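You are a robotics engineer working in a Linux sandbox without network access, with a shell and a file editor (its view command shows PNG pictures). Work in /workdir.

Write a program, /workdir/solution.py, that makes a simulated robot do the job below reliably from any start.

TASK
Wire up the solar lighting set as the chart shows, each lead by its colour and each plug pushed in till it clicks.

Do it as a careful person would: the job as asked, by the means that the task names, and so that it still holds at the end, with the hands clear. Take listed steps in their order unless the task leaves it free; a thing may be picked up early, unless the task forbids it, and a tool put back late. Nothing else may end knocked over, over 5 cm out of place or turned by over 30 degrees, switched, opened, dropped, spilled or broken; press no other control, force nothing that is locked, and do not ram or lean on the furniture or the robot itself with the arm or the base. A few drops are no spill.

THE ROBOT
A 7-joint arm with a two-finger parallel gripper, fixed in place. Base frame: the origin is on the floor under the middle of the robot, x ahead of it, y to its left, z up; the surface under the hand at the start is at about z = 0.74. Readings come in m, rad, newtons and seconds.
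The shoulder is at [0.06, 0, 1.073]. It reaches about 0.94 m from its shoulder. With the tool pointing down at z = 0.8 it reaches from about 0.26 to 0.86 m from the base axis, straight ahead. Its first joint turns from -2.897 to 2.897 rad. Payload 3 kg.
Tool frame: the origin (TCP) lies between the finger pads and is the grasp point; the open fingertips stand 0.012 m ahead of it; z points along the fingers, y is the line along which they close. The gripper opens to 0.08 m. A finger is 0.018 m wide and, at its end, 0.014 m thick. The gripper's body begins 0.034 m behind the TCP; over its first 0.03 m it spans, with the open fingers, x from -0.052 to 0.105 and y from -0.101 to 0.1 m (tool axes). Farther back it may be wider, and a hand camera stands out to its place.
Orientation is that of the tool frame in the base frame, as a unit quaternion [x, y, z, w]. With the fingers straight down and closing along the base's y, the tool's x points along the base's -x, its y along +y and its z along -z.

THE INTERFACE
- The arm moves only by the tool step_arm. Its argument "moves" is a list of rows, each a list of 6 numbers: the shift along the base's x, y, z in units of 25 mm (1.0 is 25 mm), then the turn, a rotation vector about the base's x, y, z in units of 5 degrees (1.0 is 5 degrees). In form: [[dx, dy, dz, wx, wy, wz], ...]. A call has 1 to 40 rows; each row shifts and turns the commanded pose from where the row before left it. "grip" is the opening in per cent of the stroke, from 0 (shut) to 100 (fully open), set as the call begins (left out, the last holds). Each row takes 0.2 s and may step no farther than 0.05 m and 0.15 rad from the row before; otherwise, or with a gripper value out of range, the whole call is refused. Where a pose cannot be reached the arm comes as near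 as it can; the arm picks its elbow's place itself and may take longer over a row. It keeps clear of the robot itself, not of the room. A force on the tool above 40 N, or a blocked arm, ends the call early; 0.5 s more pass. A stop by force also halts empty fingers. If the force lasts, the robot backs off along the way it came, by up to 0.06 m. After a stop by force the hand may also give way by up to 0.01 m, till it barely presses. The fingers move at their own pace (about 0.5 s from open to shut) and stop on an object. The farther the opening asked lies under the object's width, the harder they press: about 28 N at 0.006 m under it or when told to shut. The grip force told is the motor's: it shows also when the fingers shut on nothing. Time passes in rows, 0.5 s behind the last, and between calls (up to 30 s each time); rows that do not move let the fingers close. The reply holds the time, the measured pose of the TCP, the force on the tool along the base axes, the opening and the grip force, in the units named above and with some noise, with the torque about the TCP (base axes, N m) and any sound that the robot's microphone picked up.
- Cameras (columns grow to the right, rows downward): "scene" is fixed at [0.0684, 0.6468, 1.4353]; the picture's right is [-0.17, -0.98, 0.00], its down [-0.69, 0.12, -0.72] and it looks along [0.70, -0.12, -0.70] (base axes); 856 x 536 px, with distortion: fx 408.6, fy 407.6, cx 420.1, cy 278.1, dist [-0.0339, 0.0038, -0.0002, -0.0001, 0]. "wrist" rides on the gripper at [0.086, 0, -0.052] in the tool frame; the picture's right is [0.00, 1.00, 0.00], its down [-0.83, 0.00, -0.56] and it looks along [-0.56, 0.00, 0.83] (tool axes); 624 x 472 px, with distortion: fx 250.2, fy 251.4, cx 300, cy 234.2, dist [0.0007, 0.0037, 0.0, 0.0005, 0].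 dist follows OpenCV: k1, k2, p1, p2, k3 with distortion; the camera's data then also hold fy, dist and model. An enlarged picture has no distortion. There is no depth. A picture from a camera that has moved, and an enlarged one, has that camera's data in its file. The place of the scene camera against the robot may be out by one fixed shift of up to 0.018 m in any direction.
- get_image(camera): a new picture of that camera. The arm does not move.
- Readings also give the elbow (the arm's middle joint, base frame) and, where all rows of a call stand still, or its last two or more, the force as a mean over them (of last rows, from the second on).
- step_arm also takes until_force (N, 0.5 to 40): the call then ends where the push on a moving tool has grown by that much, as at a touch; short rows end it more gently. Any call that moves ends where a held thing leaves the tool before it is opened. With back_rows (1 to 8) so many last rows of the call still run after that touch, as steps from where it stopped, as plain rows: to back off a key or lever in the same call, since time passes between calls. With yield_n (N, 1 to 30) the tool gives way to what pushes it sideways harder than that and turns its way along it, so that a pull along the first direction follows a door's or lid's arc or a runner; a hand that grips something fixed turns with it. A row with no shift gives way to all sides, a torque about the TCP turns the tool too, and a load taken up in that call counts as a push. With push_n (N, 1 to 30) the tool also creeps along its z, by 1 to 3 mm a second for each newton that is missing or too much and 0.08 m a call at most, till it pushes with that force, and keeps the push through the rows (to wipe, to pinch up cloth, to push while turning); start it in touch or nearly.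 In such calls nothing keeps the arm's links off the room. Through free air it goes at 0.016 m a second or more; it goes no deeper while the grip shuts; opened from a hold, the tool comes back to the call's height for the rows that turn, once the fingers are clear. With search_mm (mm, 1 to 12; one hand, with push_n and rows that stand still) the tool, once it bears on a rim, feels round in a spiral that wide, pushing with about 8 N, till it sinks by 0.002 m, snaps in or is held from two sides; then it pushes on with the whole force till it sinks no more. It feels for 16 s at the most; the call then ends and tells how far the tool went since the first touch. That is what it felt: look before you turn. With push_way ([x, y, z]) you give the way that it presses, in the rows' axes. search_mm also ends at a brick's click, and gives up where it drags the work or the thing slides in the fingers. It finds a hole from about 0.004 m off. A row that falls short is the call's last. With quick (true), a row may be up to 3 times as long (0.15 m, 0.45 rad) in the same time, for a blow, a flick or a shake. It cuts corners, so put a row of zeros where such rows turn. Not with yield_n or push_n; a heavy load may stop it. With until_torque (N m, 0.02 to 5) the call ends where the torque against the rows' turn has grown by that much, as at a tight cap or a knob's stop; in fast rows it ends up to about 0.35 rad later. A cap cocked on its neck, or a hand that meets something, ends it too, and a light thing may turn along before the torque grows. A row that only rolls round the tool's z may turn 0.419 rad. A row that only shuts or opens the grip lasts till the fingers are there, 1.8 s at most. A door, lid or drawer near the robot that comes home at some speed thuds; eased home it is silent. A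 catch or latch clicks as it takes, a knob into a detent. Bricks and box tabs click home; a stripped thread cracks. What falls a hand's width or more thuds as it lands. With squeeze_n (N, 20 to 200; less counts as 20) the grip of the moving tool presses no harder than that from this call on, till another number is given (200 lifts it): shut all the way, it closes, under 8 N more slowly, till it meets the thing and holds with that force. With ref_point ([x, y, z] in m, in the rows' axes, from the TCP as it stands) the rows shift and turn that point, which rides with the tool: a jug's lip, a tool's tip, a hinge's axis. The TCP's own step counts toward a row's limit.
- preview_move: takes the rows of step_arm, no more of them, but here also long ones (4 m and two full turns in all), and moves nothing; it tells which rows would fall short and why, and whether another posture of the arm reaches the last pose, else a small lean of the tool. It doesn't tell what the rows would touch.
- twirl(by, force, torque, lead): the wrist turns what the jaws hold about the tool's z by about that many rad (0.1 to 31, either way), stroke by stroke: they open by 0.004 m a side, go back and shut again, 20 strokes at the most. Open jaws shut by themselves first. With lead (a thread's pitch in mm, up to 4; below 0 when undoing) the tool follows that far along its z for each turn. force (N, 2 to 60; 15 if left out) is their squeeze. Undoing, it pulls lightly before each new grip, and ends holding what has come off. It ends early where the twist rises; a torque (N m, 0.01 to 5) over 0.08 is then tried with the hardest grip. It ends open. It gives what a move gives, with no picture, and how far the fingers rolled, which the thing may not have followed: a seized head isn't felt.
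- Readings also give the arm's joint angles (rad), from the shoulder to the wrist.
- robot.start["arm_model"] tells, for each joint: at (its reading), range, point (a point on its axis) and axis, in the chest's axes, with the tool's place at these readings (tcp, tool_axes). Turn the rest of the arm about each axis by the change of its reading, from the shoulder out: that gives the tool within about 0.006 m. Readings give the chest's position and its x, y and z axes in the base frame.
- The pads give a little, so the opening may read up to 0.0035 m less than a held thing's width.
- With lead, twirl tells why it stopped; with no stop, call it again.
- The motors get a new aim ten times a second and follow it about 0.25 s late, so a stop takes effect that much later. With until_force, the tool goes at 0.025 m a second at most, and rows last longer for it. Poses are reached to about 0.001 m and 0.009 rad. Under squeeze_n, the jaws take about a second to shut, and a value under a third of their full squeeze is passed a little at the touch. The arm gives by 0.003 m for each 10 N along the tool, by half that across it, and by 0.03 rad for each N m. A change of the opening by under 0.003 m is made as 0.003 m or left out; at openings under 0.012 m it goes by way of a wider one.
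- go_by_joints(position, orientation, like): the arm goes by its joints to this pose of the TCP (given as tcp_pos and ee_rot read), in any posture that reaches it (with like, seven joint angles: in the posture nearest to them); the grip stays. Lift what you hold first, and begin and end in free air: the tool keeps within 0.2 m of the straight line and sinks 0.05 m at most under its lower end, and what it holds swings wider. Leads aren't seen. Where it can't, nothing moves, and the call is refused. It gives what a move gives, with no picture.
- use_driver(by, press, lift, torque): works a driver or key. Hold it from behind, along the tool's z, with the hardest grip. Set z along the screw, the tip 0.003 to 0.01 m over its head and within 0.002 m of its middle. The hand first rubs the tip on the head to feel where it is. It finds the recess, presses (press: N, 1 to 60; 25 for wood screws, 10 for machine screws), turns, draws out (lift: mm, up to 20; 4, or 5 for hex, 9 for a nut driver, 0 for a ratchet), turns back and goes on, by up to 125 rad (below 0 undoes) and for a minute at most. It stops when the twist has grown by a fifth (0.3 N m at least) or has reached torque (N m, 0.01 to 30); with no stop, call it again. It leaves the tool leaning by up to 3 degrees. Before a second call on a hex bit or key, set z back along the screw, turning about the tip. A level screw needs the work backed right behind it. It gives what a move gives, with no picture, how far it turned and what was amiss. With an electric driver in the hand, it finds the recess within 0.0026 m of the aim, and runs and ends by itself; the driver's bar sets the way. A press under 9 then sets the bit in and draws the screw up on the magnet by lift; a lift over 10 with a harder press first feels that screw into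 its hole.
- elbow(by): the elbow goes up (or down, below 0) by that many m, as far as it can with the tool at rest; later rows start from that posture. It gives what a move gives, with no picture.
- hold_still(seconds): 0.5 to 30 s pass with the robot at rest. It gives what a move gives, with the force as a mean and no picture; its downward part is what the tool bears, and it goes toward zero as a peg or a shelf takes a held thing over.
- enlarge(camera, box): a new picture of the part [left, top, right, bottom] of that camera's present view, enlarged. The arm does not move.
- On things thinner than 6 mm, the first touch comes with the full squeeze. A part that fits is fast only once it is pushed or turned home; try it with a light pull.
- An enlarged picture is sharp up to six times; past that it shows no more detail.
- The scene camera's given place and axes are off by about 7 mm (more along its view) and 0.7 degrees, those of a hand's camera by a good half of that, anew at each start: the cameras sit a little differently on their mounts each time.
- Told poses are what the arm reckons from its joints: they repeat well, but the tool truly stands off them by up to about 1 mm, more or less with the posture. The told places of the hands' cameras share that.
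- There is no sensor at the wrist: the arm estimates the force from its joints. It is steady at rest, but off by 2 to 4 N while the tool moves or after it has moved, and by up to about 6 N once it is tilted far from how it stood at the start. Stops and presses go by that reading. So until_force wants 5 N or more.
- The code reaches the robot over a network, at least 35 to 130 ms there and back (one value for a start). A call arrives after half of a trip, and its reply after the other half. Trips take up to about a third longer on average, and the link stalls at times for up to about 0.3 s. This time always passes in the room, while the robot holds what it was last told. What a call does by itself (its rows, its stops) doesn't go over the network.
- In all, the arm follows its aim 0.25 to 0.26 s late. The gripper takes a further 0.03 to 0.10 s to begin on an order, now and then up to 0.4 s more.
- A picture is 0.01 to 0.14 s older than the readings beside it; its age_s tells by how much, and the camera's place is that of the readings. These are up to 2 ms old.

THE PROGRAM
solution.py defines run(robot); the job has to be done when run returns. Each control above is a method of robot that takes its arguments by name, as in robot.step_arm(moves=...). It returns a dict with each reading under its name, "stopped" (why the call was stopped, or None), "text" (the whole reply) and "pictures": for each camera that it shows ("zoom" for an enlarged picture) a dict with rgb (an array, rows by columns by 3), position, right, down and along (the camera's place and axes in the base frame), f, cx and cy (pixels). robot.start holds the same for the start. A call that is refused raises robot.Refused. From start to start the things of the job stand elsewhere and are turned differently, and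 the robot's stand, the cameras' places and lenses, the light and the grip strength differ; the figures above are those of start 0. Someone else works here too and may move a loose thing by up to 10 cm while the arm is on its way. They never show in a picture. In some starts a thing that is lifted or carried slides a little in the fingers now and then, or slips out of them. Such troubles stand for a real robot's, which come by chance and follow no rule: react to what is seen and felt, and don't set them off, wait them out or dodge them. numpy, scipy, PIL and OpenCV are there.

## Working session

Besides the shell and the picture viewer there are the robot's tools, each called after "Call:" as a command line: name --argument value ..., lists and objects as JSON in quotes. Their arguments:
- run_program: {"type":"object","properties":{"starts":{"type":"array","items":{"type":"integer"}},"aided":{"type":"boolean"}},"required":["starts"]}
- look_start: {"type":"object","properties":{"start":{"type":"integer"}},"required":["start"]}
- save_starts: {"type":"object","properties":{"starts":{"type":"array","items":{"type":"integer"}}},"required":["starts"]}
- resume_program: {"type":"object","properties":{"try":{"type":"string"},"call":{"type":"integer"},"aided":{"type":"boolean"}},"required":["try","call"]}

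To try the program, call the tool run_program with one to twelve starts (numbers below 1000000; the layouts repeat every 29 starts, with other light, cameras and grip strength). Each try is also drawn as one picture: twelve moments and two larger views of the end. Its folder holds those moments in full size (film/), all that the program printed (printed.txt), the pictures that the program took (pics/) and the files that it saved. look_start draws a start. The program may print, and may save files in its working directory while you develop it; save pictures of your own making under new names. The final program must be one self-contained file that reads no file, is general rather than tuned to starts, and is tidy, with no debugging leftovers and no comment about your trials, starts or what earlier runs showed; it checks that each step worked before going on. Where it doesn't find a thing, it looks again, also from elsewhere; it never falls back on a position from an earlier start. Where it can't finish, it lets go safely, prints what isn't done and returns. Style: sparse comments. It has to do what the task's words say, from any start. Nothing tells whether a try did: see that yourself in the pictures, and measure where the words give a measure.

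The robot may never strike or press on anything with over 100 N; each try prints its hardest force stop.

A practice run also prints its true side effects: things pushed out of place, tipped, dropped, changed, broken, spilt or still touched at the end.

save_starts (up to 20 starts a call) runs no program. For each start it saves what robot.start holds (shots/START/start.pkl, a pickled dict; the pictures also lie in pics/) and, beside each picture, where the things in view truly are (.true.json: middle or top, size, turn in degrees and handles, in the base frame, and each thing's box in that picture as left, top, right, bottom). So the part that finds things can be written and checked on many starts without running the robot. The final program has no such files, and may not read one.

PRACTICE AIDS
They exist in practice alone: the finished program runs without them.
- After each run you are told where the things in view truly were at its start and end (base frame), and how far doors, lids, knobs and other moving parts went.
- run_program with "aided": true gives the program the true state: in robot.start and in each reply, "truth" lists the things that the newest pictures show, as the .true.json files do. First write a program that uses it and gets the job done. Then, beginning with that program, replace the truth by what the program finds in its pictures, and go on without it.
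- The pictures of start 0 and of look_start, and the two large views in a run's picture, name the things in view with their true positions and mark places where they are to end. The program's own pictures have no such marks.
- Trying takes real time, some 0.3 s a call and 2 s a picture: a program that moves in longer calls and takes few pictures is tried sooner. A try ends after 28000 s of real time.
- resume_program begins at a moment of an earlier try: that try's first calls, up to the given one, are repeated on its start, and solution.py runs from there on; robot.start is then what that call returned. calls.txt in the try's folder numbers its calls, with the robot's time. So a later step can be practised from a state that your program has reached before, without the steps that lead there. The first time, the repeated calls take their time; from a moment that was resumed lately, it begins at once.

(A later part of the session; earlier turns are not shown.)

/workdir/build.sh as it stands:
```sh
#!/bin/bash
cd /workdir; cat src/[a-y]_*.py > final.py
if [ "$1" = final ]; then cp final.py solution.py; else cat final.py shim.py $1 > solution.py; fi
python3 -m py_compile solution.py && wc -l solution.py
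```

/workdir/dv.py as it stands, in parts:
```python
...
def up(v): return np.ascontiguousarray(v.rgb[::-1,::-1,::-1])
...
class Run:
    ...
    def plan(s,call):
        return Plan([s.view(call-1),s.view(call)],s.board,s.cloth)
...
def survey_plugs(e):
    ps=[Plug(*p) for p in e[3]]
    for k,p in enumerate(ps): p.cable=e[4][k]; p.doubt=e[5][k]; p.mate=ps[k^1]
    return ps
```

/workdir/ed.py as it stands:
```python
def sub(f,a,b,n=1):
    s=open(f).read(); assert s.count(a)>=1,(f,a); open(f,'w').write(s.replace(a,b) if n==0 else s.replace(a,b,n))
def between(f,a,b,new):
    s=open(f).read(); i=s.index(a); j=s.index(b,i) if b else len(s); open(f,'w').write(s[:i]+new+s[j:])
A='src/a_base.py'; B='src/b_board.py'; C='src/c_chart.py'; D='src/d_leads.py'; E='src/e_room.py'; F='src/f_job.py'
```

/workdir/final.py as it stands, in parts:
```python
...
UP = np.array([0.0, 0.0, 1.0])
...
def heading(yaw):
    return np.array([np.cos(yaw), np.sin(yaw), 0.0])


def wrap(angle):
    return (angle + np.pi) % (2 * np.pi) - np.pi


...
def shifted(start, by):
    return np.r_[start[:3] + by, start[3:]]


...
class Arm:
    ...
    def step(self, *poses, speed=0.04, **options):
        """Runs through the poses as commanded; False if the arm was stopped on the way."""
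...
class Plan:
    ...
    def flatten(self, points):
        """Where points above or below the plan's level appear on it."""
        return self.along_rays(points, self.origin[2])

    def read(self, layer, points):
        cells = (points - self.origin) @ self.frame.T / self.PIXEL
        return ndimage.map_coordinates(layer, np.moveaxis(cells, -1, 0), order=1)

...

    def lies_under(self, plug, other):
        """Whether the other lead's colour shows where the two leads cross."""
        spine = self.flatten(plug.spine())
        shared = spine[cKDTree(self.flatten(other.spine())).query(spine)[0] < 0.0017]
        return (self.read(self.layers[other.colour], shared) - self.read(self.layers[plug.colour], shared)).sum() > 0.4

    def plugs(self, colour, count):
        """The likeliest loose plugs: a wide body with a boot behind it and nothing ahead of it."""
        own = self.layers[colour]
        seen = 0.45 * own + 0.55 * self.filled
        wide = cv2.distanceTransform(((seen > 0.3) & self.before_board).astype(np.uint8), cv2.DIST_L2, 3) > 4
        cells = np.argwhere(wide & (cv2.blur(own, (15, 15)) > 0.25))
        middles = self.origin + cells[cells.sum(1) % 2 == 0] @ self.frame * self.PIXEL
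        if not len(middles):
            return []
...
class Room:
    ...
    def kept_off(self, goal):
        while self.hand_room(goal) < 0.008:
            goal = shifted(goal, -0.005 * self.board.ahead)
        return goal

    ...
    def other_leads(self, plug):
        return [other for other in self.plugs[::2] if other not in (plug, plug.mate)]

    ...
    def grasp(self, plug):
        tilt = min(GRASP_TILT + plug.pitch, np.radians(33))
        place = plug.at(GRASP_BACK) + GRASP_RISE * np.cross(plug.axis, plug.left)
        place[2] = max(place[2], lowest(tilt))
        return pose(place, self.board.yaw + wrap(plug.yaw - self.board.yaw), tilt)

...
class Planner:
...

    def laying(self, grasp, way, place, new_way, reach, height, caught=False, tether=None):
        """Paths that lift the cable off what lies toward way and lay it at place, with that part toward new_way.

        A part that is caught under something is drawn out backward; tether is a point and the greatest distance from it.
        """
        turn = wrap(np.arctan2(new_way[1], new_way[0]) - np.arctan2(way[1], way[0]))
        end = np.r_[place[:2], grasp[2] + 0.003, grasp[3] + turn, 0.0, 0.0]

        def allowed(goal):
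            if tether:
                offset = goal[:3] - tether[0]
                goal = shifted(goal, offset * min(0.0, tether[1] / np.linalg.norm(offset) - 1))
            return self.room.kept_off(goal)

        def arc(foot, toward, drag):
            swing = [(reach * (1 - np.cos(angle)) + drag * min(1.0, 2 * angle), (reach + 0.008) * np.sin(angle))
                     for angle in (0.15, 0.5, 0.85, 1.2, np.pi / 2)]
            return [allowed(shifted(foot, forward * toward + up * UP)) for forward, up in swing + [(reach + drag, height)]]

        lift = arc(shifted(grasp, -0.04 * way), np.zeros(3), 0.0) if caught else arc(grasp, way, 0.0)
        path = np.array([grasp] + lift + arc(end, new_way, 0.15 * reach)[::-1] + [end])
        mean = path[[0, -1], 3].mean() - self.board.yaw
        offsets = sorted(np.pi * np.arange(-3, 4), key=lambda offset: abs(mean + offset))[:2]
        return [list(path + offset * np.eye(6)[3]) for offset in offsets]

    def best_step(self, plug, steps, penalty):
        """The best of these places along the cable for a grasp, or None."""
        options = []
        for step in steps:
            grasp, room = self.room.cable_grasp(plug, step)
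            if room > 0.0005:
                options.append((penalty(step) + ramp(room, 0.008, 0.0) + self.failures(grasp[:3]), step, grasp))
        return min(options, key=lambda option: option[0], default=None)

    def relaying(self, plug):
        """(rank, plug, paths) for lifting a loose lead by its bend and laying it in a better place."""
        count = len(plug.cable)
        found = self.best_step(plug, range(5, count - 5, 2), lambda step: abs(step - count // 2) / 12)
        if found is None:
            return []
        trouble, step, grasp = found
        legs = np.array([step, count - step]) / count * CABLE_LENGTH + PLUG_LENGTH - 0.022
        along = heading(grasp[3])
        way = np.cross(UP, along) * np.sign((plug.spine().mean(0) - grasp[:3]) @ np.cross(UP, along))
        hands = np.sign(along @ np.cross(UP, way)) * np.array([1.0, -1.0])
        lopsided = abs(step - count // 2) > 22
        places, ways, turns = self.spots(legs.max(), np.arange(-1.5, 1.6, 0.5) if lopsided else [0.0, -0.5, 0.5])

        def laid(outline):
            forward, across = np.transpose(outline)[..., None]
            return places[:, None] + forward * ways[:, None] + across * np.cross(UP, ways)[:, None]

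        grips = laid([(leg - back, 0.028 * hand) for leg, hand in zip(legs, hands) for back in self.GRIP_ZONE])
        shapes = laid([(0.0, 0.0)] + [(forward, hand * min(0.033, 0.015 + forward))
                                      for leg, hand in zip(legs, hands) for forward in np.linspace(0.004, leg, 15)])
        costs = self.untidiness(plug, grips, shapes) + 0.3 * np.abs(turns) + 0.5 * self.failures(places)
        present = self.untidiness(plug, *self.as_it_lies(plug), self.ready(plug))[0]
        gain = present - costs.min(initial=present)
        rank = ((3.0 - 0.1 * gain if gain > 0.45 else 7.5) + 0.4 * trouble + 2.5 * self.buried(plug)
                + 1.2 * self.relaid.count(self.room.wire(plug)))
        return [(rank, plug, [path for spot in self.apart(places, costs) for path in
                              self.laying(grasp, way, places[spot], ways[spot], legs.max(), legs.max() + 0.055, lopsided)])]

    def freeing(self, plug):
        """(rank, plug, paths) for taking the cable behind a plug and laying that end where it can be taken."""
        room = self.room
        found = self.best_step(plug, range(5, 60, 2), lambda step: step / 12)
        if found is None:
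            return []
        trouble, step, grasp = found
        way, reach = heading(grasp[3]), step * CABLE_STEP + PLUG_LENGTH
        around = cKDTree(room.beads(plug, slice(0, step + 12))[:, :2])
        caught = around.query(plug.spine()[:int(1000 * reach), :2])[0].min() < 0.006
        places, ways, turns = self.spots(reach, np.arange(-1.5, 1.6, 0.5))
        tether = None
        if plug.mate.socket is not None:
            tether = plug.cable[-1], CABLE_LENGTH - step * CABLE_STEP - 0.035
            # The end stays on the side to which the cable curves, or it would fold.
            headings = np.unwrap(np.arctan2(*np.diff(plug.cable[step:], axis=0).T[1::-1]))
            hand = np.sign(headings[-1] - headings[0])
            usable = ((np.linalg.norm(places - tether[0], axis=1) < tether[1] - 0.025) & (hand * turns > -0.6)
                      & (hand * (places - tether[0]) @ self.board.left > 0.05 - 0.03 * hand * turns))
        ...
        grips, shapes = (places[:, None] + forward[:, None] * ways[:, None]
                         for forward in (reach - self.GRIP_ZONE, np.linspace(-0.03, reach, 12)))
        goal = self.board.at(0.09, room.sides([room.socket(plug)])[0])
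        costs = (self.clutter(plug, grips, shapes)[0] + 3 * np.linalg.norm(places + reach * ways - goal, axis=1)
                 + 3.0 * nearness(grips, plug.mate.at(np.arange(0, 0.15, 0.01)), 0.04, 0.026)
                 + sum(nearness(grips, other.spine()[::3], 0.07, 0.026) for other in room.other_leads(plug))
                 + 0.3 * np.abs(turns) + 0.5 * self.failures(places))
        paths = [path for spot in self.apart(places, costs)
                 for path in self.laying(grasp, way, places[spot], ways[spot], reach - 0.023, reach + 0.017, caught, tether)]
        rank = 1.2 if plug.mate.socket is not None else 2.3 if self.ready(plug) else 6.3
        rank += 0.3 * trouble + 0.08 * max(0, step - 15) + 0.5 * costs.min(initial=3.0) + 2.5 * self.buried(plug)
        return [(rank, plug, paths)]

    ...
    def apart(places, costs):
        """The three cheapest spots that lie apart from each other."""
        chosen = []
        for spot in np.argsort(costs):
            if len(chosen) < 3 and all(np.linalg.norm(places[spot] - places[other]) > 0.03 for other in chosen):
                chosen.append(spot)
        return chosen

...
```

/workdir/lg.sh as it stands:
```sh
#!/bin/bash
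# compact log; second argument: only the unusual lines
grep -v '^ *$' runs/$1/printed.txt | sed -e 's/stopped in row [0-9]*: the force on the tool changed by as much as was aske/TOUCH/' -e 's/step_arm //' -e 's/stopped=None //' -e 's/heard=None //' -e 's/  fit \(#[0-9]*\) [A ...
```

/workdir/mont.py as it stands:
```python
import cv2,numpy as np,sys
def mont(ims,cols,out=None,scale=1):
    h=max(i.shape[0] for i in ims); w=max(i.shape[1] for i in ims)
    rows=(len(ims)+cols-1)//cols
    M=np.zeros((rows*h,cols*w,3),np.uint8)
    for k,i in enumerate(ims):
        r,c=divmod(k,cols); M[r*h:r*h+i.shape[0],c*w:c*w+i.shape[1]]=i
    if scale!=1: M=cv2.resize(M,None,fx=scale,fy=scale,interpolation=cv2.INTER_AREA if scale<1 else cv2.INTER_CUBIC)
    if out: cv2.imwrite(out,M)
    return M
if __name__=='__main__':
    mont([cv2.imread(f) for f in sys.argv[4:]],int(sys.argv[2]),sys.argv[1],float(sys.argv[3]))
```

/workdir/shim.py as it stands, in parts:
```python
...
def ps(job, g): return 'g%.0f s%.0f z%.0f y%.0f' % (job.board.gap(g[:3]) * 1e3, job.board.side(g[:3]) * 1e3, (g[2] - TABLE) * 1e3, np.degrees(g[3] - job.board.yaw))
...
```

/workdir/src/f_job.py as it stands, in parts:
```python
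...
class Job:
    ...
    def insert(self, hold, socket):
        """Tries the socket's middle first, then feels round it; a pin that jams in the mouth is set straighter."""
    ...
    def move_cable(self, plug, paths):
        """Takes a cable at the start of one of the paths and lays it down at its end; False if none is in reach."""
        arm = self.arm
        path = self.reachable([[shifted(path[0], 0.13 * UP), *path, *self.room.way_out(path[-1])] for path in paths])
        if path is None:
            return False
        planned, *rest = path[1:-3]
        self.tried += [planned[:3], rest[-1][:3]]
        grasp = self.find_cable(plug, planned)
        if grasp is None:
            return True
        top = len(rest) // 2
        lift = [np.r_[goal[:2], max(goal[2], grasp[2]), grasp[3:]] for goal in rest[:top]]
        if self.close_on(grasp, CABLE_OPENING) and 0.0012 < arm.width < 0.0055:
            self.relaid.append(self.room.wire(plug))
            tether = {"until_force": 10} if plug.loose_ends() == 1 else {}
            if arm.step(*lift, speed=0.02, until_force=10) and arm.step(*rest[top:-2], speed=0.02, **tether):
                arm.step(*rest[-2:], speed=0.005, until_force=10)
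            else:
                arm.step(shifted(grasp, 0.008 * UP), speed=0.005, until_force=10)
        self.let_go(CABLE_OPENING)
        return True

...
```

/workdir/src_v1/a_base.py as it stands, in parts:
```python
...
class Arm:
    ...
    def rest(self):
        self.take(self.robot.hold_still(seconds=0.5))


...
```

Call:
run_program --starts '[57,52,54,38,36,31,60,70]' --aided true

```text
start 57: the program ran to its end; ended at 661 s after 293 calls; force stops 0; side effects: none; picture: runs/027_start57/film.png
truly, at the start (base frame, m): yellow lead middle [0.473, -0.239, 0.743]; yellow plug middle [0.585, -0.237, 0.746], turned -110.0 degrees; yellow plug middle [0.558, -0.312, 0.746], turned -110.0 degrees; yellow lead middle [0.502, 0.183, 0.743]; yellow plug middle [0.611, 0.156, 0.746], turned -125.0 degrees; yellow plug middle [0.565, 0.09, 0.746], turned -125.0 degrees; red lead middle [0.492, 0.011, 0.743]; red plug middle [0.604, 0.027, 0.746], turned -103.0 degrees; red plug middle [0.586, -0.051, 0.746], turned -103.0 degrees; white lead middle [0.525, -0.388, 0.743]; white plug middle [0.638, -0.386, 0.746], turned -110.0 degrees; white plug middle [0.611, -0.461, 0.746], turned -110.0 degrees; white lead middle [0.475, -0.094, 0.743]; white plug middle [0.587, -0.104, 0.746], turned -116.0 degrees; white plug middle [0.552, -0.176, 0.746], turned -116.0 degrees
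truly, at the end (base frame, m): yellow lead middle [0.455, -0.004, 0.754]; yellow plug middle [0.56, 0.007, 0.747], turned -103.0 degrees; yellow plug middle [0.548, -0.026, 0.747], turned -80.0 degrees; yellow lead middle [0.468, 0.111, 0.743]; yellow plug middle [0.566, 0.143, 0.747], turned -92.0 degrees; yellow plug middle [0.581, 0.089, 0.747], turned -87.0 degrees; red lead middle [0.369, -0.337, 0.748]; red plug middle [0.477, -0.312, 0.747], turned -94.0 degrees; red plug middle [0.468, -0.361, 0.747], turned -82.0 degrees; white lead middle [0.47, -0.442, 0.743]; white plug middle [0.582, -0.426, 0.747], turned -98.0 degrees; white plug middle [0.568, -0.477, 0.747], turned -91.0 degrees; white lead middle [0.464, -0.232, 0.743]; white plug middle [0.575, -0.211, 0.747], turned -95.0 degrees; white plug middle [0.564, -0.267, 0.747], turned -89.0 degrees
                                                                                                                                                                                                                                                                                                                                                                                                                                                                                                                                                                                                                                                                                                                                                                                                                                                                                                                                                                                                                                                                                                                                                                                                                                                                                                                                                                                                                                                                                                                                                                                 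                                                                                                                                                                                                                                                                                                                                                                                                                                                                                                                                                                                                                                                                                                                                                                                                                                                                                                                                                                                 
END seated [] calls 293 real 955

start 52: the program ran to its end; ended at 682 s after 300 calls; force stops 0; side effects: none; picture: runs/027_start52/film.png
truly, at the start (base frame, m): yellow lead middle [0.561, -0.226, 0.743]; yellow plug middle [0.664, -0.18, 0.746], turned -87.0 degrees; yellow plug middle [0.669, -0.26, 0.746], turned -87.0 degrees; yellow lead middle [0.556, 0.222, 0.743]; yellow plug middle [0.654, 0.279, 0.746], turned -81.0 degrees; yellow plug middle [0.667, 0.2, 0.746], turned -81.0 degrees; red lead middle [0.534, 0.121, 0.743]; red plug middle [0.64, 0.161, 0.746], turned -90.0 degrees; red plug middle [0.639, 0.081, 0.746], turned -90.0 degrees; white lead middle [0.559, -0.341, 0.743]; white plug middle [0.671, -0.336, 0.746], turned -108.0 degrees; white plug middle [0.646, -0.411, 0.746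], turned -108.0 degrees; white lead middle [0.575, -0.033, 0.743]; white plug middle [0.688, -0.033, 0.746], turned -110.0 degrees; white plug middle [0.66, -0.107, 0.746], turned -110.0 degrees
truly, at the end (base frame, m): yellow lead middle [0.507, 0.072, 0.748]; yellow plug middle [0.619, 0.083, 0.747], turned -100.0 degrees; yellow plug middle [0.599, 0.045, 0.747], turned -83.0 degrees; yellow lead middle [0.517, 0.204, 0.746]; yellow plug middle [0.625, 0.222, 0.747], turned -96.0 degrees; yellow plug middle [0.618, 0.177, 0.747], turned -86.0 degrees; red lead middle [0.524, -0.081, 0.751]; red plug middle [0.625, -0.07, 0.747], turned -101.0 degrees; red plug middle [0.625, -0.099, 0.747], turned -83.0 degrees; white lead middle [0.506, -0.328, 0.743]; white plug middle [0.606, -0.29, 0.747], turned -98.0 degrees; white plug middle [0.612, -0.347, 0.747], turned -71.0 degrees; white lead middle [0.502, -0.22, 0.743]; white plug middle [0.601, -0.185, 0.747], turned -92.0 degrees; white plug middle [0.612, -0.24, 0.747], turned -82.0 degrees
                                                                                                                                                                                                                                                                                                                                                                                                                                                                                                                                                                                                                                                                                                                                                                                                                                                                                                                                                                                                                                                                                                                                                                                                                                                                                                                                                                                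                                                                                                                                                                                                                                                                                                                                                                                                                                                                                                                                                                                                                                                                                                                                                                                                                                                                                                                                                                                                                                                                                                                                                                                  
END seated [] calls 300 real 960

start 54: the program ran to its end; ended at 719 s after 313 calls; force stops 0; side effects: none; picture: runs/027_start54/film.png
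truly, at the start (base frame, m): yellow lead middle [0.497, 0.249, 0.744]; yellow plug middle [0.554, 0.346, 0.747], turned -51.0 degrees; yellow plug middle [0.603, 0.284, 0.746], turned -51.0 degrees; yellow lead middle [0.209, 0.512, 0.743]; yellow plug middle [0.27, 0.606, 0.746], turned -54.0 degrees; yellow plug middle [0.317, 0.542, 0.746], turned -54.0 degrees; red lead middle [0.395, 0.35, 0.743]; red plug middle [0.419, 0.46, 0.746], turned -33.0 degrees; red plug middle [0.486, 0.417, 0.746], turned -33.0 degrees; white lead middle [0.639, 0.196, 0.743]; white plug middle [0.706, 0.286, 0.746], turned -57.0 degrees; white plug middle [0.749, 0.219, 0.746], turned -57.0 degrees; white lead middle [0.531, 0.357, 0.743]; white plug middle [0.55, 0.468, 0.746], turned -30.0 degrees; white plug middle [0.619, 0.427, 0.746], turned -30.0 degrees
truly, at the end (base frame, m): yellow lead middle [0.33, 0.453, 0.744]; yellow plug middle [0.387, 0.546, 0.747], turned -49.0 degrees; yellow plug middle [0.425, 0.504, 0.747], turned -45.0 degrees; yellow lead middle [0.261, 0.531, 0.748]; yellow plug middle [0.321, 0.617, 0.747], turned -56.0 degrees; yellow plug middle [0.347, 0.591, 0.747], turned -36.0 degrees; red lead middle [0.38, 0.335, 0.743]; red plug middle [0.442, 0.43, 0.747], turned -50.0 degrees; red plug middle [0.478, 0.379, 0.747], turned -46.0 degrees; white lead middle [0.617, 0.163, 0.743]; white plug middle [0.667, 0.256, 0.747], turned -49.0 degrees; white plug middle [0.713, 0.224, 0.747], turned -46.0 degrees; white lead middle [0.507, 0.284, 0.743]; white plug middle [0.567, 0.375, 0.747], turned -48.0 degrees; white plug middle [0.599, 0.339, 0.747], turned -42.0 degrees
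                                                                                                                                                                                                                                                                                                                                                                                                                                                                                                                                                                                                                                                                                                                                                                                                                                                                                                                                                                                                                                                                                                                                                                                                                                                                                                                                                                                                                                                                                                                                                                                                                                                                                                                                                                                                                                                                                                                                                                                                                                                                                                                                                                                                                                                                                                                                                                                                                                                                                                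                                                                  
END seated [] calls 313 real 958

start 38: the program ran to its end; ended at 691 s after 357 calls; force stops 0; side effects: none; picture: runs/027_start38/film.png
truly, at the start (base frame, m): yellow lead middle [0.518, -0.363, 0.744]; yellow plug middle [0.621, -0.322, 0.746], turned -86.0 degrees; yellow plug middle [0.626, -0.4, 0.747], turned -95.0 degrees; yellow lead middle [0.569, 0.062, 0.743]; yellow plug middle [0.657, 0.131, 0.746], turned -73.0 degrees; yellow plug middle [0.681, 0.055, 0.746], turned -73.0 degrees; red lead middle [0.58, -0.078, 0.743]; red plug middle [0.664, -0.001, 0.746], turned -67.0 degrees; red plug middle [0.691, -0.076, 0.746], turned -69.0 degrees; white lead middle [0.572, -0.449, 0.743]; white plug middle [0.682, -0.47, 0.746], turned -122.0 degrees; white plug middle [0.641, -0.538, 0.746], turned -121.0 degrees; white lead middle [0.524, -0.129, 0.744]; white plug middle [0.639, -0.134, 0.747], turned -107.0 degrees; white plug middle [0.603, -0.206, 0.746], turned -112.0 degrees
truly, at the end (base frame, m): yellow lead middle [0.514, 0.068, 0.749]; yellow plug middle [0.609, 0.104, 0.747], turned -96.0 degrees; yellow plug middle [0.624, 0.039, 0.747], turned -86.0 degrees; yellow lead middle [0.518, -0.065, 0.749]; yellow plug middle [0.617, -0.039, 0.747], turned -95.0 degrees; yellow plug middle [0.626, -0.082, 0.747], turned -82.0 degrees; red lead middle [0.442, -0.181, 0.754]; red plug middle [0.541, -0.148, 0.747], turned -95.0 degrees; red plug middle [0.54, -0.212, 0.747], turned -82.0 degrees; white lead middle [0.572, -0.448, 0.743]; white plug middle [0.682, -0.469, 0.747], turned -122.0 degrees; white plug middle [0.641, -0.538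, 0.746], turned -121.0 degrees; white lead middle [0.498, -0.293, 0.751]; white plug middle [0.59, -0.273, 0.747], turned -109.0 degrees; white plug middle [0.607, -0.32, 0.747], turned -87.0 degrees
                                                                                                                                                                                                                                                                                                                                                                                                                                                                                                                                                                                                                                                                                                                                                                                                                                                                                                                                                                                                                                                                                                                                                                                                                                                                                                                                                                                                                                                                                                                                                                                                                                                                                                                                                                                                                                                                                                                                                                                                                                                                                                                                                                                                                                                                                       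                                                                                                                                                                                                                                                                          
END seated [] calls 357 real 1047

start 36: the program ran to its end; ended at 664 s after 294 calls; force stops 0; side effects: none; picture: runs/027_start36/film.png
truly, at the start (base frame, m): yellow lead middle [0.497, -0.24, 0.743]; yellow plug middle [0.589, -0.176, 0.746], turned -76.0 degrees; yellow plug middle [0.609, -0.253, 0.746], turned -76.0 degrees; yellow lead middle [0.512, 0.21, 0.743]; yellow plug middle [0.624, 0.196, 0.746], turned -118.0 degrees; yellow plug middle [0.586, 0.125, 0.747], turned -118.0 degrees; red lead middle [0.584, 0.093, 0.743]; red plug middle [0.682, 0.148, 0.746], turned -82.0 degrees; red plug middle [0.694, 0.069, 0.746], turned -82.0 degrees; white lead middle [0.493, -0.349, 0.743]; white plug middle [0.606, -0.345, 0.746], turned -109.0 degrees; white plug middle [0.58, -0.42, 0.746], turned -109.0 degrees; white lead middle [0.584, -0.019, 0.743]; white plug middle [0.691, 0.015, 0.746], turned -93.0 degrees; white plug middle [0.687, -0.065, 0.746], turned -93.0 degrees
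truly, at the end (base frame, m): yellow lead middle [0.509, 0.035, 0.749]; yellow plug middle [0.613, 0.043, 0.75], turned -111.0 degrees; yellow plug middle [0.59, 0.055, 0.746], turned -34.0 degrees; yellow lead middle [0.509, 0.156, 0.743]; yellow plug middle [0.616, 0.175, 0.747], turned -96.0 degrees; yellow plug middle [0.611, 0.13, 0.747], turned -86.0 degrees; red lead middle [0.417, -0.147, 0.753]; red plug middle [0.519, -0.127, 0.747], turned -98.0 degrees; red plug middle [0.517, -0.166, 0.747], turned -81.0 degrees; white lead middle [0.504, -0.371, 0.744]; white plug middle [0.611, -0.35, 0.747], turned -97.0 degrees; white plug middle [0.605, -0.393, 0.747], turned -77.0 degrees; white lead middle [0.518, -0.25, 0.747]; white plug middle [0.63, -0.224, 0.747], turned -92.0 degrees; white plug middle [0.612, -0.282, 0.747], turned -85.0 degrees
                                                                                                                                                                                                                                                                                                                                                                                                                                                                                                                                                                                                                                                                                                                                                                                                                                                                                                                                                                                                                                                                                                                                                                                                                                                                                                                                                                                                                                                                                                                                                                                       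                                                                                                                                                                                                                                                                                                                                                                                                                                                                                                                                                                                                                                                                                                                                                                                                                                                                                                                                                                           
END seated [] calls 294 real 928

start 31: the program ran to its end; ended at 699 s after 314 calls; force stops 0; side effects: none; picture: runs/027_start31/film.png
truly, at the start (base frame, m): yellow lead middle [0.515, 0.335, 0.743]; yellow plug middle [0.6, 0.408, 0.746], turned -69.0 degrees; yellow plug middle [0.628, 0.333, 0.746], turned -70.0 degrees; yellow lead middle [0.224, 0.627, 0.743]; yellow plug middle [0.301, 0.709, 0.746], turned -64.0 degrees; yellow plug middle [0.336, 0.638, 0.746], turned -64.0 degrees; red lead middle [0.39, 0.412, 0.744]; red plug middle [0.372, 0.528, 0.746], turned -9.0 degrees; red plug middle [0.45, 0.501, 0.746], turned -10.0 degrees; white lead middle [0.685, 0.167, 0.743]; white plug middle [0.744, 0.263, 0.746], turned -52.0 degrees; white plug middle [0.793, 0.2, 0.746], turned -52.0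 degrees; white lead middle [0.471, 0.384, 0.746]; white plug middle [0.503, 0.493, 0.746], turned -35.0 degrees; white plug middle [0.565, 0.443, 0.747], turned -37.0 degrees
truly, at the end (base frame, m): yellow lead middle [0.302, 0.403, 0.756]; yellow plug middle [0.353, 0.491, 0.747], turned -54.0 degrees; yellow plug middle [0.389, 0.454, 0.747], turned -39.0 degrees; yellow lead middle [0.251, 0.548, 0.752]; yellow plug middle [0.299, 0.634, 0.747], turned -52.0 degrees; yellow plug middle [0.35, 0.602, 0.747], turned -47.0 degrees; red lead middle [0.376, 0.327, 0.744]; red plug middle [0.433, 0.418, 0.747], turned -48.0 degrees; red plug middle [0.462, 0.389, 0.747], turned -39.0 degrees; white lead middle [0.629, 0.158, 0.749]; white plug middle [0.695, 0.238, 0.747], turned -66.0 degrees; white plug middle [0.707, 0.208, 0.747], turned -24.0 degrees; white lead middle [0.505, 0.283, 0.743]; white plug middle [0.564, 0.373, 0.747], turned -48.0 degrees; white plug middle [0.598, 0.34, 0.747], turned -41.0 degrees
                                                                                                                                                                                                                                                                                                                                                                                                                                                                                                                                                                                                                                                                                                                                                                                                                                                                                                                                                                                                                                                                                                                                                                                                                                                                                                                                                                                                             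                                                                                                                                                                                                                                                                                                                                                                                                                                                                                                                                                                                                                                                                                                                                                                                                                                                                                                                                                                                                                                                                                                                                                     
END seated [] calls 314 real 991

start 60: the program ran to its end; ended at 700 s after 305 calls; force stops 0; side effects: none; picture: runs/027_start60/film.png
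truly, at the start (base frame, m): yellow lead middle [0.515, 0.335, 0.743]; yellow plug middle [0.6, 0.409, 0.746], turned -69.0 degrees; yellow plug middle [0.628, 0.333, 0.746], turned -70.0 degrees; yellow lead middle [0.224, 0.627, 0.743]; yellow plug middle [0.301, 0.71, 0.746], turned -64.0 degrees; yellow plug middle [0.336, 0.638, 0.746], turned -64.0 degrees; red lead middle [0.39, 0.412, 0.744]; red plug middle [0.372, 0.528, 0.746], turned -9.0 degrees; red plug middle [0.45, 0.501, 0.746], turned -10.0 degrees; white lead middle [0.685, 0.168, 0.743]; white plug middle [0.744, 0.263, 0.746], turned -52.0 degrees; white plug middle [0.793, 0.2, 0.746], turned -52.0 degrees; white lead middle [0.471, 0.384, 0.746]; white plug middle [0.503, 0.493, 0.746], turned -35.0 degrees; white plug middle [0.565, 0.443, 0.747], turned -37.0 degrees
truly, at the end (base frame, m): yellow lead middle [0.306, 0.413, 0.743]; yellow plug middle [0.365, 0.503, 0.747], turned -51.0 degrees; yellow plug middle [0.396, 0.471, 0.747], turned -40.0 degrees; yellow lead middle [0.25, 0.528, 0.743]; yellow plug middle [0.311, 0.622, 0.747], turned -48.0 degrees; yellow plug middle [0.347, 0.573, 0.747], turned -44.0 degrees; red lead middle [0.564, 0.464, 0.743]; red plug middle [0.456, 0.502, 0.746], turned 49.0 degrees; red plug middle [0.491, 0.505, 0.746], turned 96.0 degrees; white lead middle [0.616, 0.137, 0.743]; white plug middle [0.687, 0.226, 0.747], turned -53.0 degrees; white plug middle [0.702, 0.186, 0.747], turned -41.0 degrees; white lead middle [0.55, 0.234, 0.744]; white plug middle [0.608, 0.32, 0.747], turned -49.0 degrees; white plug middle [0.633, 0.303, 0.747], turned -34.0 degrees
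                                                                                                                                                                                                                                                                                                                                                                                                                                                                                                                                                                                                                                                                                                                                                                                                                                                                                                                                                                                                                                                                                                                                                                                                                                                                                                                                                                                                                                                                                                                                                                                                                                                                                                                                                                                                                                                                                                                                                                                                                                                                                                                                                                                                                                                                                                                                                                                                                                                                                                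                                                                  
END seated [] calls 305 real 952

start 70: the program ran to its end; ended at 670 s after 298 calls; force stops 0; side effects: none; picture: runs/027_start70/film.png
truly, at the start (base frame, m): yellow lead middle [0.574, -0.086, 0.744]; yellow plug middle [0.686, -0.105, 0.746], turned -115.0 degrees; yellow plug middle [0.645, -0.17, 0.746], turned -120.0 degrees; yellow lead middle [0.501, 0.246, 0.743]; yellow plug middle [0.603, 0.294, 0.746], turned -86.0 degrees; yellow plug middle [0.609, 0.214, 0.746], turned -86.0 degrees; red lead middle [0.518, 0.088, 0.744]; red plug middle [0.601, 0.174, 0.746], turned -65.0 degrees; red plug middle [0.625, 0.092, 0.747], turned -60.0 degrees; white lead middle [0.494, -0.272, 0.743]; white plug middle [0.604, -0.248, 0.746], turned -99.0 degrees; white plug middle [0.592, -0.327, 0.746], turned -99.0 degrees; white lead middle [0.566, 0.005, 0.745]; white plug middle [0.681, 0.04, 0.746], turned -92.0 degrees; white plug middle [0.661, -0.037, 0.746], turned -88.0 degrees
truly, at the end (base frame, m): yellow lead middle [0.519, 0.249, 0.746]; yellow plug middle [0.63, 0.27, 0.747], turned -92.0 degrees; yellow plug middle [0.617, 0.215, 0.747], turned -88.0 degrees; yellow lead middle [0.512, 0.127, 0.743]; yellow plug middle [0.616, 0.16, 0.747], turned -92.0 degrees; yellow plug middle [0.62, 0.097, 0.747], turned -88.0 degrees; red lead middle [0.421, -0.142, 0.743]; red plug middle [0.525, -0.117, 0.747], turned -92.0 degrees; red plug middle [0.528, -0.165, 0.747], turned -85.0 degrees; white lead middle [0.503, -0.28, 0.743]; white plug middle [0.601, -0.246, 0.747], turned -91.0 degrees; white plug middle [0.613, -0.288, 0.747],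 turned -72.0 degrees; white lead middle [0.482, -0.026, 0.744]; white plug middle [0.581, 0.013, 0.747], turned -82.0 degrees; white plug middle [0.588, -0.039, 0.747], turned -77.0 degrees
                                                                                                                                                                                                                                                                                                                                                                                                                                                                                                                                                                                                                                                                                                                                                                                                                                                                                                                                                                                                                                                                                                                                                                                                                                                                                                                                                                                                                                                                                                                                                                                                                                                                                                                                                                                                                                                                                                                                                                                                                                                                                                                                                                                                                                                                                                 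                                                                                                                                                                                                                                                                 
END seated [] calls 298 real 908
```

```bash
cd /workdir && cat > t22.py <<'EOF'
import glob,re,sys,numpy as np
rs=[]
for f in glob.glob('runs/%s*/printed.txt'%sys.argv[1]):
    for l in open(f):
        if l.startswith('RESULT'): w=l.split(); rs.append((int(w[2]),float(w[4]),float(w[6]),float(w[8]),w[-2]=='True',w[-1]=='True'))
rs=np.array(rs)
for v in sorted(set(rs[:,0])):
    for nm,m in (('flat',rs[:,1]<.756),('arched',rs[:,1]>=.756)):
        r=rs[(rs[:,0]==v)&m]
        if len(r): print(v,nm,len(r),'popped',(r[:,2]>.756).sum(),'both takeable',(r[:,4]*r[:,5]).sum(),'apart',np.percentile(r[:,3],[0,25,50,100]),np.sort(np.round((r[r[:,2]>.75,2]-.74)*1e3)))
EOF
python3 t22.py 027; grep -h -e found runs/027*/printed.txt | awk '{print $3,$4,$6,$8,$10}' | sort -k4 -n | awk '$1=="NONE"||$4>0||$3>2||$3<-2' | tr '\n' ';'; echo; grep -c -e found runs/027*/printed.txt | tr '\n' ' '; echo; grep -e BLOCKED -e EMPTY -e TOUCH -e stopped=s -e hindr runs/027*/printed.txt | cut -c6-150
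```

```text
1.0 flat 27 popped 7 both takeable 26.0 apart [ 30.  49.  59. 106.] [14. 15. 18. 20. 20. 32. 37. 37. 38.]
1.0 arched 5 popped 4 both takeable 4.0 apart [31. 37. 41. 46.] [20. 21. 24. 31.]
2.0 flat 30 popped 2 both takeable 28.0 apart [33.  48.5 54.5 68. ] [11. 11. 14. 15. 16. 24. 26.]
2.0 arched 2 popped 2 both takeable 2.0 apart [51.   53.25 55.5  60.  ] [17. 29.]
3.0 flat 26 popped 5 both takeable 25.0 apart [24.  52.5 57.  76. ] [16. 22. 22. 24. 34. 35.]
3.0 arched 6 popped 6 both takeable 6.0 apart [38.  41.  44.5 58. ] [17. 17. 22. 36. 39. 43.]
ahead -1.2 4.3 0.0 0;ahead -0.3 -1.9 2.0 0;ahead 4.5 -0.7 3.0 0;ahead -6.8 -1.1 5.0 0;ahead -11.4 -2.2 7.0 0;ahead 8.4 0.5 7.0 0;ahead 12.1 -0.9 8.0 0;ahead 3.2 -0.8 8.0 0;ahead 9.2 -0.7 8.0 0;ahead 11.0 -1.1 12.0 0;ahead -12.1 -0.2 14.0 0;ahead 2.2 0.3 15.0 0;ahead -8.2 -5.4 16.0 0;ahead -8.4 10.8 23.0 0;ahead 8.7 -0.1 26.0 0;ahead -9.3 1.6 27.0 0;ahead 13.7 -2.3 32.0 0;
runs/027_start31/printed.txt:12 runs/027_start36/printed.txt:12 runs/027_start38/printed.txt:12 runs/027_start52/printed.txt:12 runs/027_start54/printed.txt:12 runs/027_start57/printed.txt:12 runs/027_start60/printed.txt:12 runs/027_start70/printed.txt:12 
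027_start38/printed.txt:  hindrance #106 (row 13: the arm is stretched; short by 0.007 m and 0.0 rad;
027_start38/printed.txt:  hindrance #107 (row 17: the arm is stretched; short by 0.007 m and 0.0 rad;
027_start38/printed.txt:  hindrance #108 (row 13: the arm is stretched; short by 0.007 m and 0.0 rad;
027_start38/printed.txt:  hindrance #109 (row 17: the arm is stretched; short by 0.007 m and 0.0 rad;
027_start38/printed.txt:  hindrance #110 (row 13: the arm is stretched; short by 0.007 m and 0.0 rad;
027_start38/printed.txt:  hindrance #111 (row 17: the arm is stretched; short by 0.007 m and 0.0 rad;
027_start38/printed.txt:  hindrance #134 (row 15: the arm is stretched; short by 0.009 m and 0.0 rad;
027_start38/printed.txt:  hindrance #135 (row 19: the arm is stretched; short by 0.011 m and 0.0 rad;
027_start38/printed.txt:  hindrance #136 (row 15: the arm is stretched; short by 0.009 m and 0.0 rad;
027_start38/printed.txt:  hindrance #137 (row 19: the arm is stretched; short by 0.011 m and 0.0 rad;
027_start38/printed.txt:  hindrance #138 (row 15: the arm is stretched; short by 0.009 m and 0.0 rad;
027_start38/printed.txt:  hindrance #139 (row 19: the arm is stretched; short by 0.011 m and 0.0 rad;
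027_start38/printed.txt:  hindrance #162 (row 14: the arm is stretched; short by 0.007 m and 0.0 rad;
027_start38/printed.txt:  hindrance #163 (row 18: the arm is stretched; short by 0.009 m and 0.0 rad;
027_start38/printed.txt:  hindrance #164 (row 14: the arm is stretched; short by 0.007 m and 0.0 rad;
027_start38/printed.txt:  hindrance #165 (row 18: the arm is stretched; short by 0.009 m and 0.0 rad;
027_start38/printed.txt:  hindrance #166 (row 14: the arm is stretched; short by 0.007 m and 0.0 rad;
027_start38/printed.txt:  hindrance #167 (row 18: the arm is stretched; short by 0.009 m and 0.0 rad;
027_start38/printed.txt:  hindrance #189 (row 13: the arm is stretched; short by 0.01 m and 0.0 rad; 
027_start38/printed.txt:  hindrance #190 (row 17: the arm is stretched; short by 0.01 m and 0.0 rad; 
027_start38/printed.txt:  hindrance #191 (row 13: the arm is stretched; short by 0.01 m and 0.0 rad; 
027_start38/printed.txt:  hindrance #192 (row 17: the arm is stretched; short by 0.01 m and 0.0 rad; 
027_start38/printed.txt:  hindrance #193 (row 13: the arm is stretched; short by 0.01 m and 0.0 rad; 
027_start38/printed.txt:  hindrance #194 (row 17: the arm is stretched; short by 0.01 m and 0.0 rad; 
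027_start38/printed.txt:  hindrance #218 (row 15: the arm is stretched; short by 0.008 m and 0.0 rad;
027_start38/printed.txt:  hindrance #219 (row 19: the arm is stretched; short by 0.01 m and 0.0 rad; 
027_start38/printed.txt:  hindrance #220 (row 15: the arm is stretched; short by 0.008 m and 0.0 rad;
027_start38/printed.txt:  hindrance #221 (row 19: the arm is stretched; short by 0.01 m and 0.0 rad; 
027_start38/printed.txt:  hindrance #222 (row 15: the arm is stretched; short by 0.008 m and 0.0 rad;
027_start38/printed.txt:  hindrance #223 (row 19: the arm is stretched; short by 0.01 m and 0.0 rad; 
027_start38/printed.txt:  hindrance #248 (row 14: the arm is stretched; short by 0.009 m and 0.0 rad;
027_start38/printed.txt:  hindrance #249 (row 18: the arm is stretched; short by 0.01 m and 0.0 rad; 
027_start38/printed.txt:  hindrance #250 (row 14: the arm is stretched; short by 0.009 m and 0.0 rad;
027_start38/printed.txt:  hindrance #251 (row 18: the arm is stretched; short by 0.01 m and 0.0 rad; 
027_start38/printed.txt:  hindrance #252 (row 14: the arm is stretched; short by 0.009 m and 0.0 rad;
027_start38/printed.txt:  hindrance #253 (row 18: the arm is stretched; short by 0.01 m and 0.0 rad; 
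027_start38/printed.txt:  hindrance #275 (row 13: the arm is stretched; short by 0.009 m and 0.0 rad;
027_start38/printed.txt:  hindrance #276 (row 17: the arm is stretched; short by 0.01 m and 0.0 rad; 
027_start38/printed.txt:  hindrance #277 (row 13: the arm is stretched; short by 0.009 m and 0.0 rad;
027_start38/printed.txt:  hindrance #278 (row 17: the arm is stretched; short by 0.01 m and 0.0 rad; 
027_start38/printed.txt:  hindrance #279 (row 13: the arm is stretched; short by 0.009 m and 0.0 rad;
027_start38/printed.txt:  hindrance #280 (row 17: the arm is stretched; short by 0.01 m and 0.0 rad; 
027_start38/printed.txt:  hindrance #303 (row 15: the arm is stretched; short by 0.01 m and 0.0 rad; 
027_start38/printed.txt:  hindrance #304 (row 19: the arm is stretched; short by 0.009 m and 0.0 rad;
027_start38/printed.txt:  hindrance #305 (row 15: the arm is stretched; short by 0.01 m and 0.0 rad; 
027_start38/printed.txt:  hindrance #306 (row 19: the arm is stretched; short by 0.009 m and 0.0 rad;
027_start38/printed.txt:  hindrance #307 (row 15: the arm is stretched; short by 0.01 m and 0.0 rad; 
027_start38/printed.txt:  hindrance #308 (row 19: the arm is stretched; short by 0.009 m and 0.0 rad;
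027_start38/printed.txt:  hindrance #330 (row 14: the arm is stretched; short by 0.008 m and 0.0 rad;
027_start38/printed.txt:  hindrance #331 (row 18: the arm is stretched; short by 0.008 m and 0.0 rad;
027_start38/printed.txt:  hindrance #332 (row 14: the arm is stretched; short by 0.008 m and 0.0 rad;
027_start38/printed.txt:  hindrance #333 (row 18: the arm is stretched; short by 0.008 m and 0.0 rad;
027_start38/printed.txt:  hindrance #334 (row 14: the arm is stretched; short by 0.008 m and 0.0 rad;
027_start38/printed.txt:  hindrance #335 (row 18: the arm is stretched; short by 0.008 m and 0.0 rad;
027_start60/printed.txt:  hindrance #190 (row 19: the arm is stretched; short by 0.006 m and 0.017 ra
027_start60/printed.txt:  hindrance #191 (row 21: the arm is stretched; short by 0.004 m and 0.017 ra
```

```bash
cd /workdir && ./lg.sh 027_start60 | grep -e cable | head -4;  python3 sv.py 027_start60 0 110 026_start60 120 165 022_start31 120 145
```

```text
  cable #53 W True g250 s-6 z13 y79 -> g381 s-190 z17 y90 top 227
  cable #74 Y True g248 s-51 z13 y68 -> g338 s155 z17 y90 top 165
  cable #96 W True g251 s-311 z13 y83 -> g293 s-295 z16 y90 top 201
  cable #117 Y True g249 s355 z13 y73 -> g298 s260 z17 y90 top 219
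9
```

View /workdir/tmp/b.png

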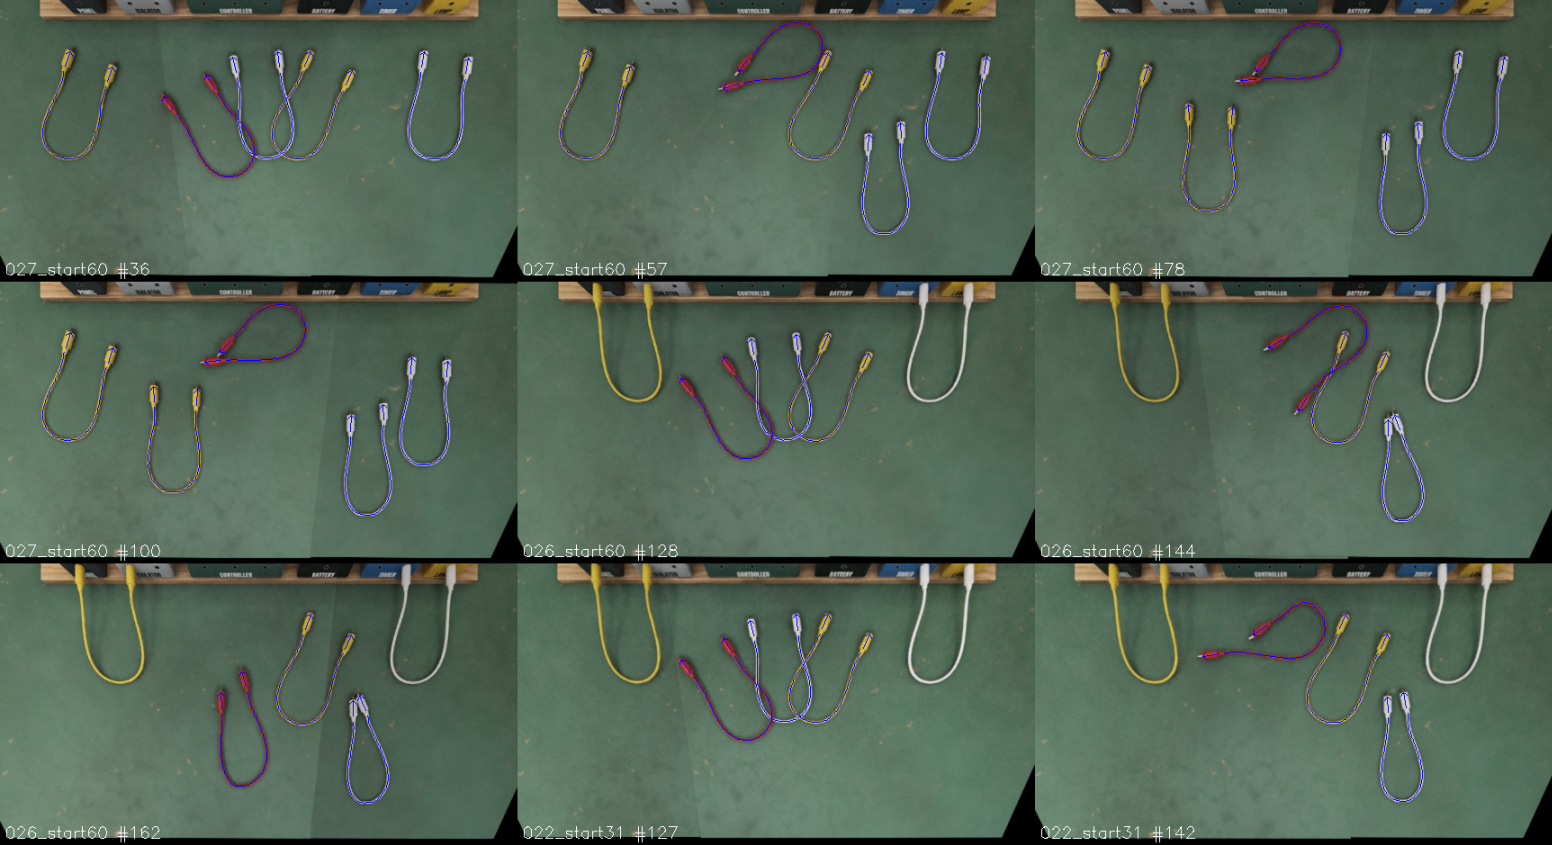

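```bash
cd /workdir && cat > t23.py <<'EOF'
from dv import *
for d in sorted(glob.glob('runs/026*')+glob.glob('runs/022*')+glob.glob('runs/018_start[45]*')):
    try: R=Run(d[5:]); e=R.surveys[0]
    except: continue
    P=R.plan(e[1]); ps=survey_plugs(e); out=[]
    for a,b in itertools.combinations(ps[::2],2):
        def f(plug,other):
            spine=P.flatten(plug.spine()); cr,n=ndimage.label(cKDTree(P.flatten(other.spine())).query(spine)[0]<.0017)
            over=P.read(P.layers[other.colour],spine)-P.read(P.layers[plug.colour],spine)
            return ' '.join('%.1f/%d'%(over[cr==k+1].sum(),(cr==k+1).sum()) for k in range(n))
        s=f(a,b)
        if s: out.append('%s-%s %s'%(a.colour[0],b.colour[0],s))
    if out: print(d[5:],int(d.split('start')[1])%29,' | '.join(out))
EOF
python3 t23.py
```

```text
018_start40 11 r-w 6.2/7
018_start46 17 y-w 3.9/4 | y-r -5.0/5 20.0/21
018_start49 20 y-w -4.8/5
018_start50 21 y-w -4.0/4
018_start51 22 y-r -3.0/3 | r-w -3.7/4 -4.0/4
018_start53 24 r-w 4.9/5
022_start30 1 r-w -4.0/4
022_start31 2 y-w 4.7/5 2.8/3 | r-w -4.0/4 4.6/5
022_start34 5 y-w -5.0/5
022_start35 6 y-w 3.5/4
022_start36 7 y-r -5.0/5
022_start37 8 r-w 3.8/4 -5.0/5
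022_start38 9 y-w -6.0/6 -6.0/6 | r-w 4.8/5 3.0/3
022_start39 10 y-w -3.0/3 3.9/4
022_start41 12 y-w 3.8/4 -4.0/4 | r-w 4.7/5 -7.8/8
022_start42 13 r-w -6.0/6 -3.0/3
022_start43 14 r-w 3.6/4
026_start44 15 y-w 3.7/4
026_start45 16 y-w -2.9/4
026_start54 25 y-w -3.0/3
026_start55 26 y-w -3.0/3 -6.0/6 | y-r -3.0/3 0.8/4
026_start56 27 y-w -3.9/4 -5.0/5 | r-w 8.9/9 35.6/36
026_start58 0 y-w 3.8/4 3.6/4
026_start60 2 y-w 3.6/4 3.5/4 | r-w 4.5/6 -4.0/4
026_start70 12 y-w 3.7/4 -3.9/4 | r-w 4.0/4 -6.0/6
```

```bash
cd /workdir && cat > /tmp/e.py <<'EOF'
import sys; sys.path.insert(0,'/workdir')
from ed import *
between(D,'''    def lies_under''','''    def plugs(''','''    def lies_under(self, plug, other):
        """Whether the other lead's colour shows at any place where the two leads cross."""
        spine = self.flatten(plug.spine())
        crossings, count = ndimage.label(cKDTree(self.flatten(other.spine())).query(spine)[0] < 0.0017)
        above = self.read(self.layers[other.colour], spine) - self.read(self.layers[plug.colour], spine)
        return any(above[crossings == number + 1].sum() > 1.0 for number in range(count))

''')
between(E,'''    def laying(self''','''    def best_step''','''    def laying(self, grasp, way, place, new_way, reach, height, draw=0.0, tether=None):
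        """Paths that peel the cable off what lies toward way and lay it at place, with that part toward new_way.

        With draw, it is drawn back that far and lifted straight up; tether is a point and the greatest distance from it.
        """
        turn = wrap(np.arctan2(new_way[1], new_way[0]) - np.arctan2(way[1], way[0]))
        end = np.r_[place[:2], grasp[2] + 0.004, grasp[3] + turn, 0.0, 0.0]

        def allowed(goal):
            radius = np.linalg.norm(goal[:2])
            goal = shifted(goal, goal[:3] * [1, 1, 0] * (np.clip(radius, 0.33, 0.82) / radius - 1))
            if tether:
                offset = goal[:3] - tether[0]
                goal = shifted(goal, offset * min(0.0, tether[1] / np.linalg.norm(offset) - 1))
            return self.room.kept_off(goal)

        def arc(foot, toward, drag):
            swing = [(reach * (1 - np.cos(angle)) + drag * min(1.0, 2 * angle), (reach + 0.008) * np.sin(angle))
                     for angle in (0.15, 0.5, 0.85, 1.2, np.pi / 2)]
            return [allowed(shifted(foot, forward * toward + up * UP)) for forward, up in swing + [(reach + drag, height)]]

        lift = arc(shifted(grasp, -draw * way), np.zeros(3), 0.0) if draw else arc(grasp, way, 0.0)
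        path = np.array([grasp] + lift + arc(end, new_way, 0.15 * reach)[::-1] + [shifted(end, 0.003 * UP), end])
        mean = path[[0, -1], 3].mean() - self.board.yaw
        paths = [path + offset * np.eye(6)[3]
                 for offset in sorted(np.pi * np.arange(-3, 4), key=lambda offset: abs(mean + offset))[:2]]
        for path in paths:
            # Leaning over the lead at the end keeps its bend from standing up.
            path[-4:-1, 5] = -0.27 * new_way @ heading(path[-1, 3] + np.pi / 2)
        return [list(path) for path in paths]

''')
sub(E,'''        return [(rank, plug, [path for spot in self.apart(places, costs) for path in
                              self.laying(grasp, way, places[spot], ways[spot], legs.max(), legs.max() + 0.055, lopsided)])]''',
'''        caught = any(self.plan.lies_under(plug, other) for other in self.room.other_leads(plug))
        draw = 0.01 if lopsided else 0.08 * caught
        return [(rank, plug, [path for spot in self.apart(places, costs) for path in
                              self.laying(grasp, way, places[spot], ways[spot], legs.max(), legs.max() + 0.055, draw)])]''')
sub(E,'''        caught = around.query(plug.spine()[:int(1000 * reach), :2])[0].min() < 0.006
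''','''        draw = 0.04 * (around.query(plug.spine()[:int(1000 * reach), :2])[0].min() < 0.006)
''')
sub(E,'reach + 0.017, caught, tether)','reach + 0.017, draw, tether)')
sub(F,'top = len(rest) // 2','top = len(rest) // 2 - 1')
sub(F,'''arm.step(*rest[top:-2], speed=0.02, **tether):
                arm.step(*rest[-2:], speed=0.005, until_force=10)''','''arm.step(*rest[top:-3], speed=0.02, **tether):
                arm.step(*rest[-3:], speed=0.005, until_force=10)''')
EOF
python3 /tmp/e.py && ./build.sh; sed -n '/def move_cable/,/def wire_up/p' src/f_job.py; python3 t19.py 026_start60 128 026_start70 134 022_start37 33 022_start39 33 2>&1 | tail -1;  grep -h ^survey runs/026_start70/printed.txt | cut -c1-40 | head -7
```

```text
1507 solution.py
    def move_cable(self, plug, paths):
        """Takes a cable at the start of one of the paths and lays it down at its end; False if none is in reach."""
        arm = self.arm
        path = self.reachable([[shifted(path[0], 0.13 * UP), *path, *self.room.way_out(path[-1])] for path in paths])
        if path is None:
            return False
        planned, *rest = path[1:-3]
        self.tried += [planned[:3], rest[-1][:3]]
        grasp = self.find_cable(plug, planned)
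        if grasp is None:
            return True
        top = len(rest) // 2 - 1
        lift = [np.r_[goal[:2], max(goal[2], grasp[2]), grasp[3:]] for goal in rest[:top]]
        if self.close_on(grasp, CABLE_OPENING) and 0.0012 < arm.width < 0.0055:
            self.relaid.append(self.room.wire(plug))
            tether = {"until_force": 10} if plug.loose_ends() == 1 else {}
            if arm.step(*lift, speed=0.02, until_force=10) and arm.step(*rest[top:-3], speed=0.02, **tether):
                arm.step(*rest[-3:], speed=0.005, until_force=10)
            else:
                arm.step(shifted(grasp, 0.008 * UP), speed=0.005, until_force=10)
        self.let_go(CABLE_OPENING)
        return True

    def wire_up(self):
IndexError: list index out of range
survey #33 t=43 seated= n=10 
survey #55 t=77 seated=8 n=10 
survey #77 t=114 seated=89 n=10 
survey #98 t=147 seated=089 n=10 
survey #114 t=178 seated=089 n=10 
survey #135 t=211 seated=0189 n=10 
survey #155 t=266 seated=0189 n=10 
```

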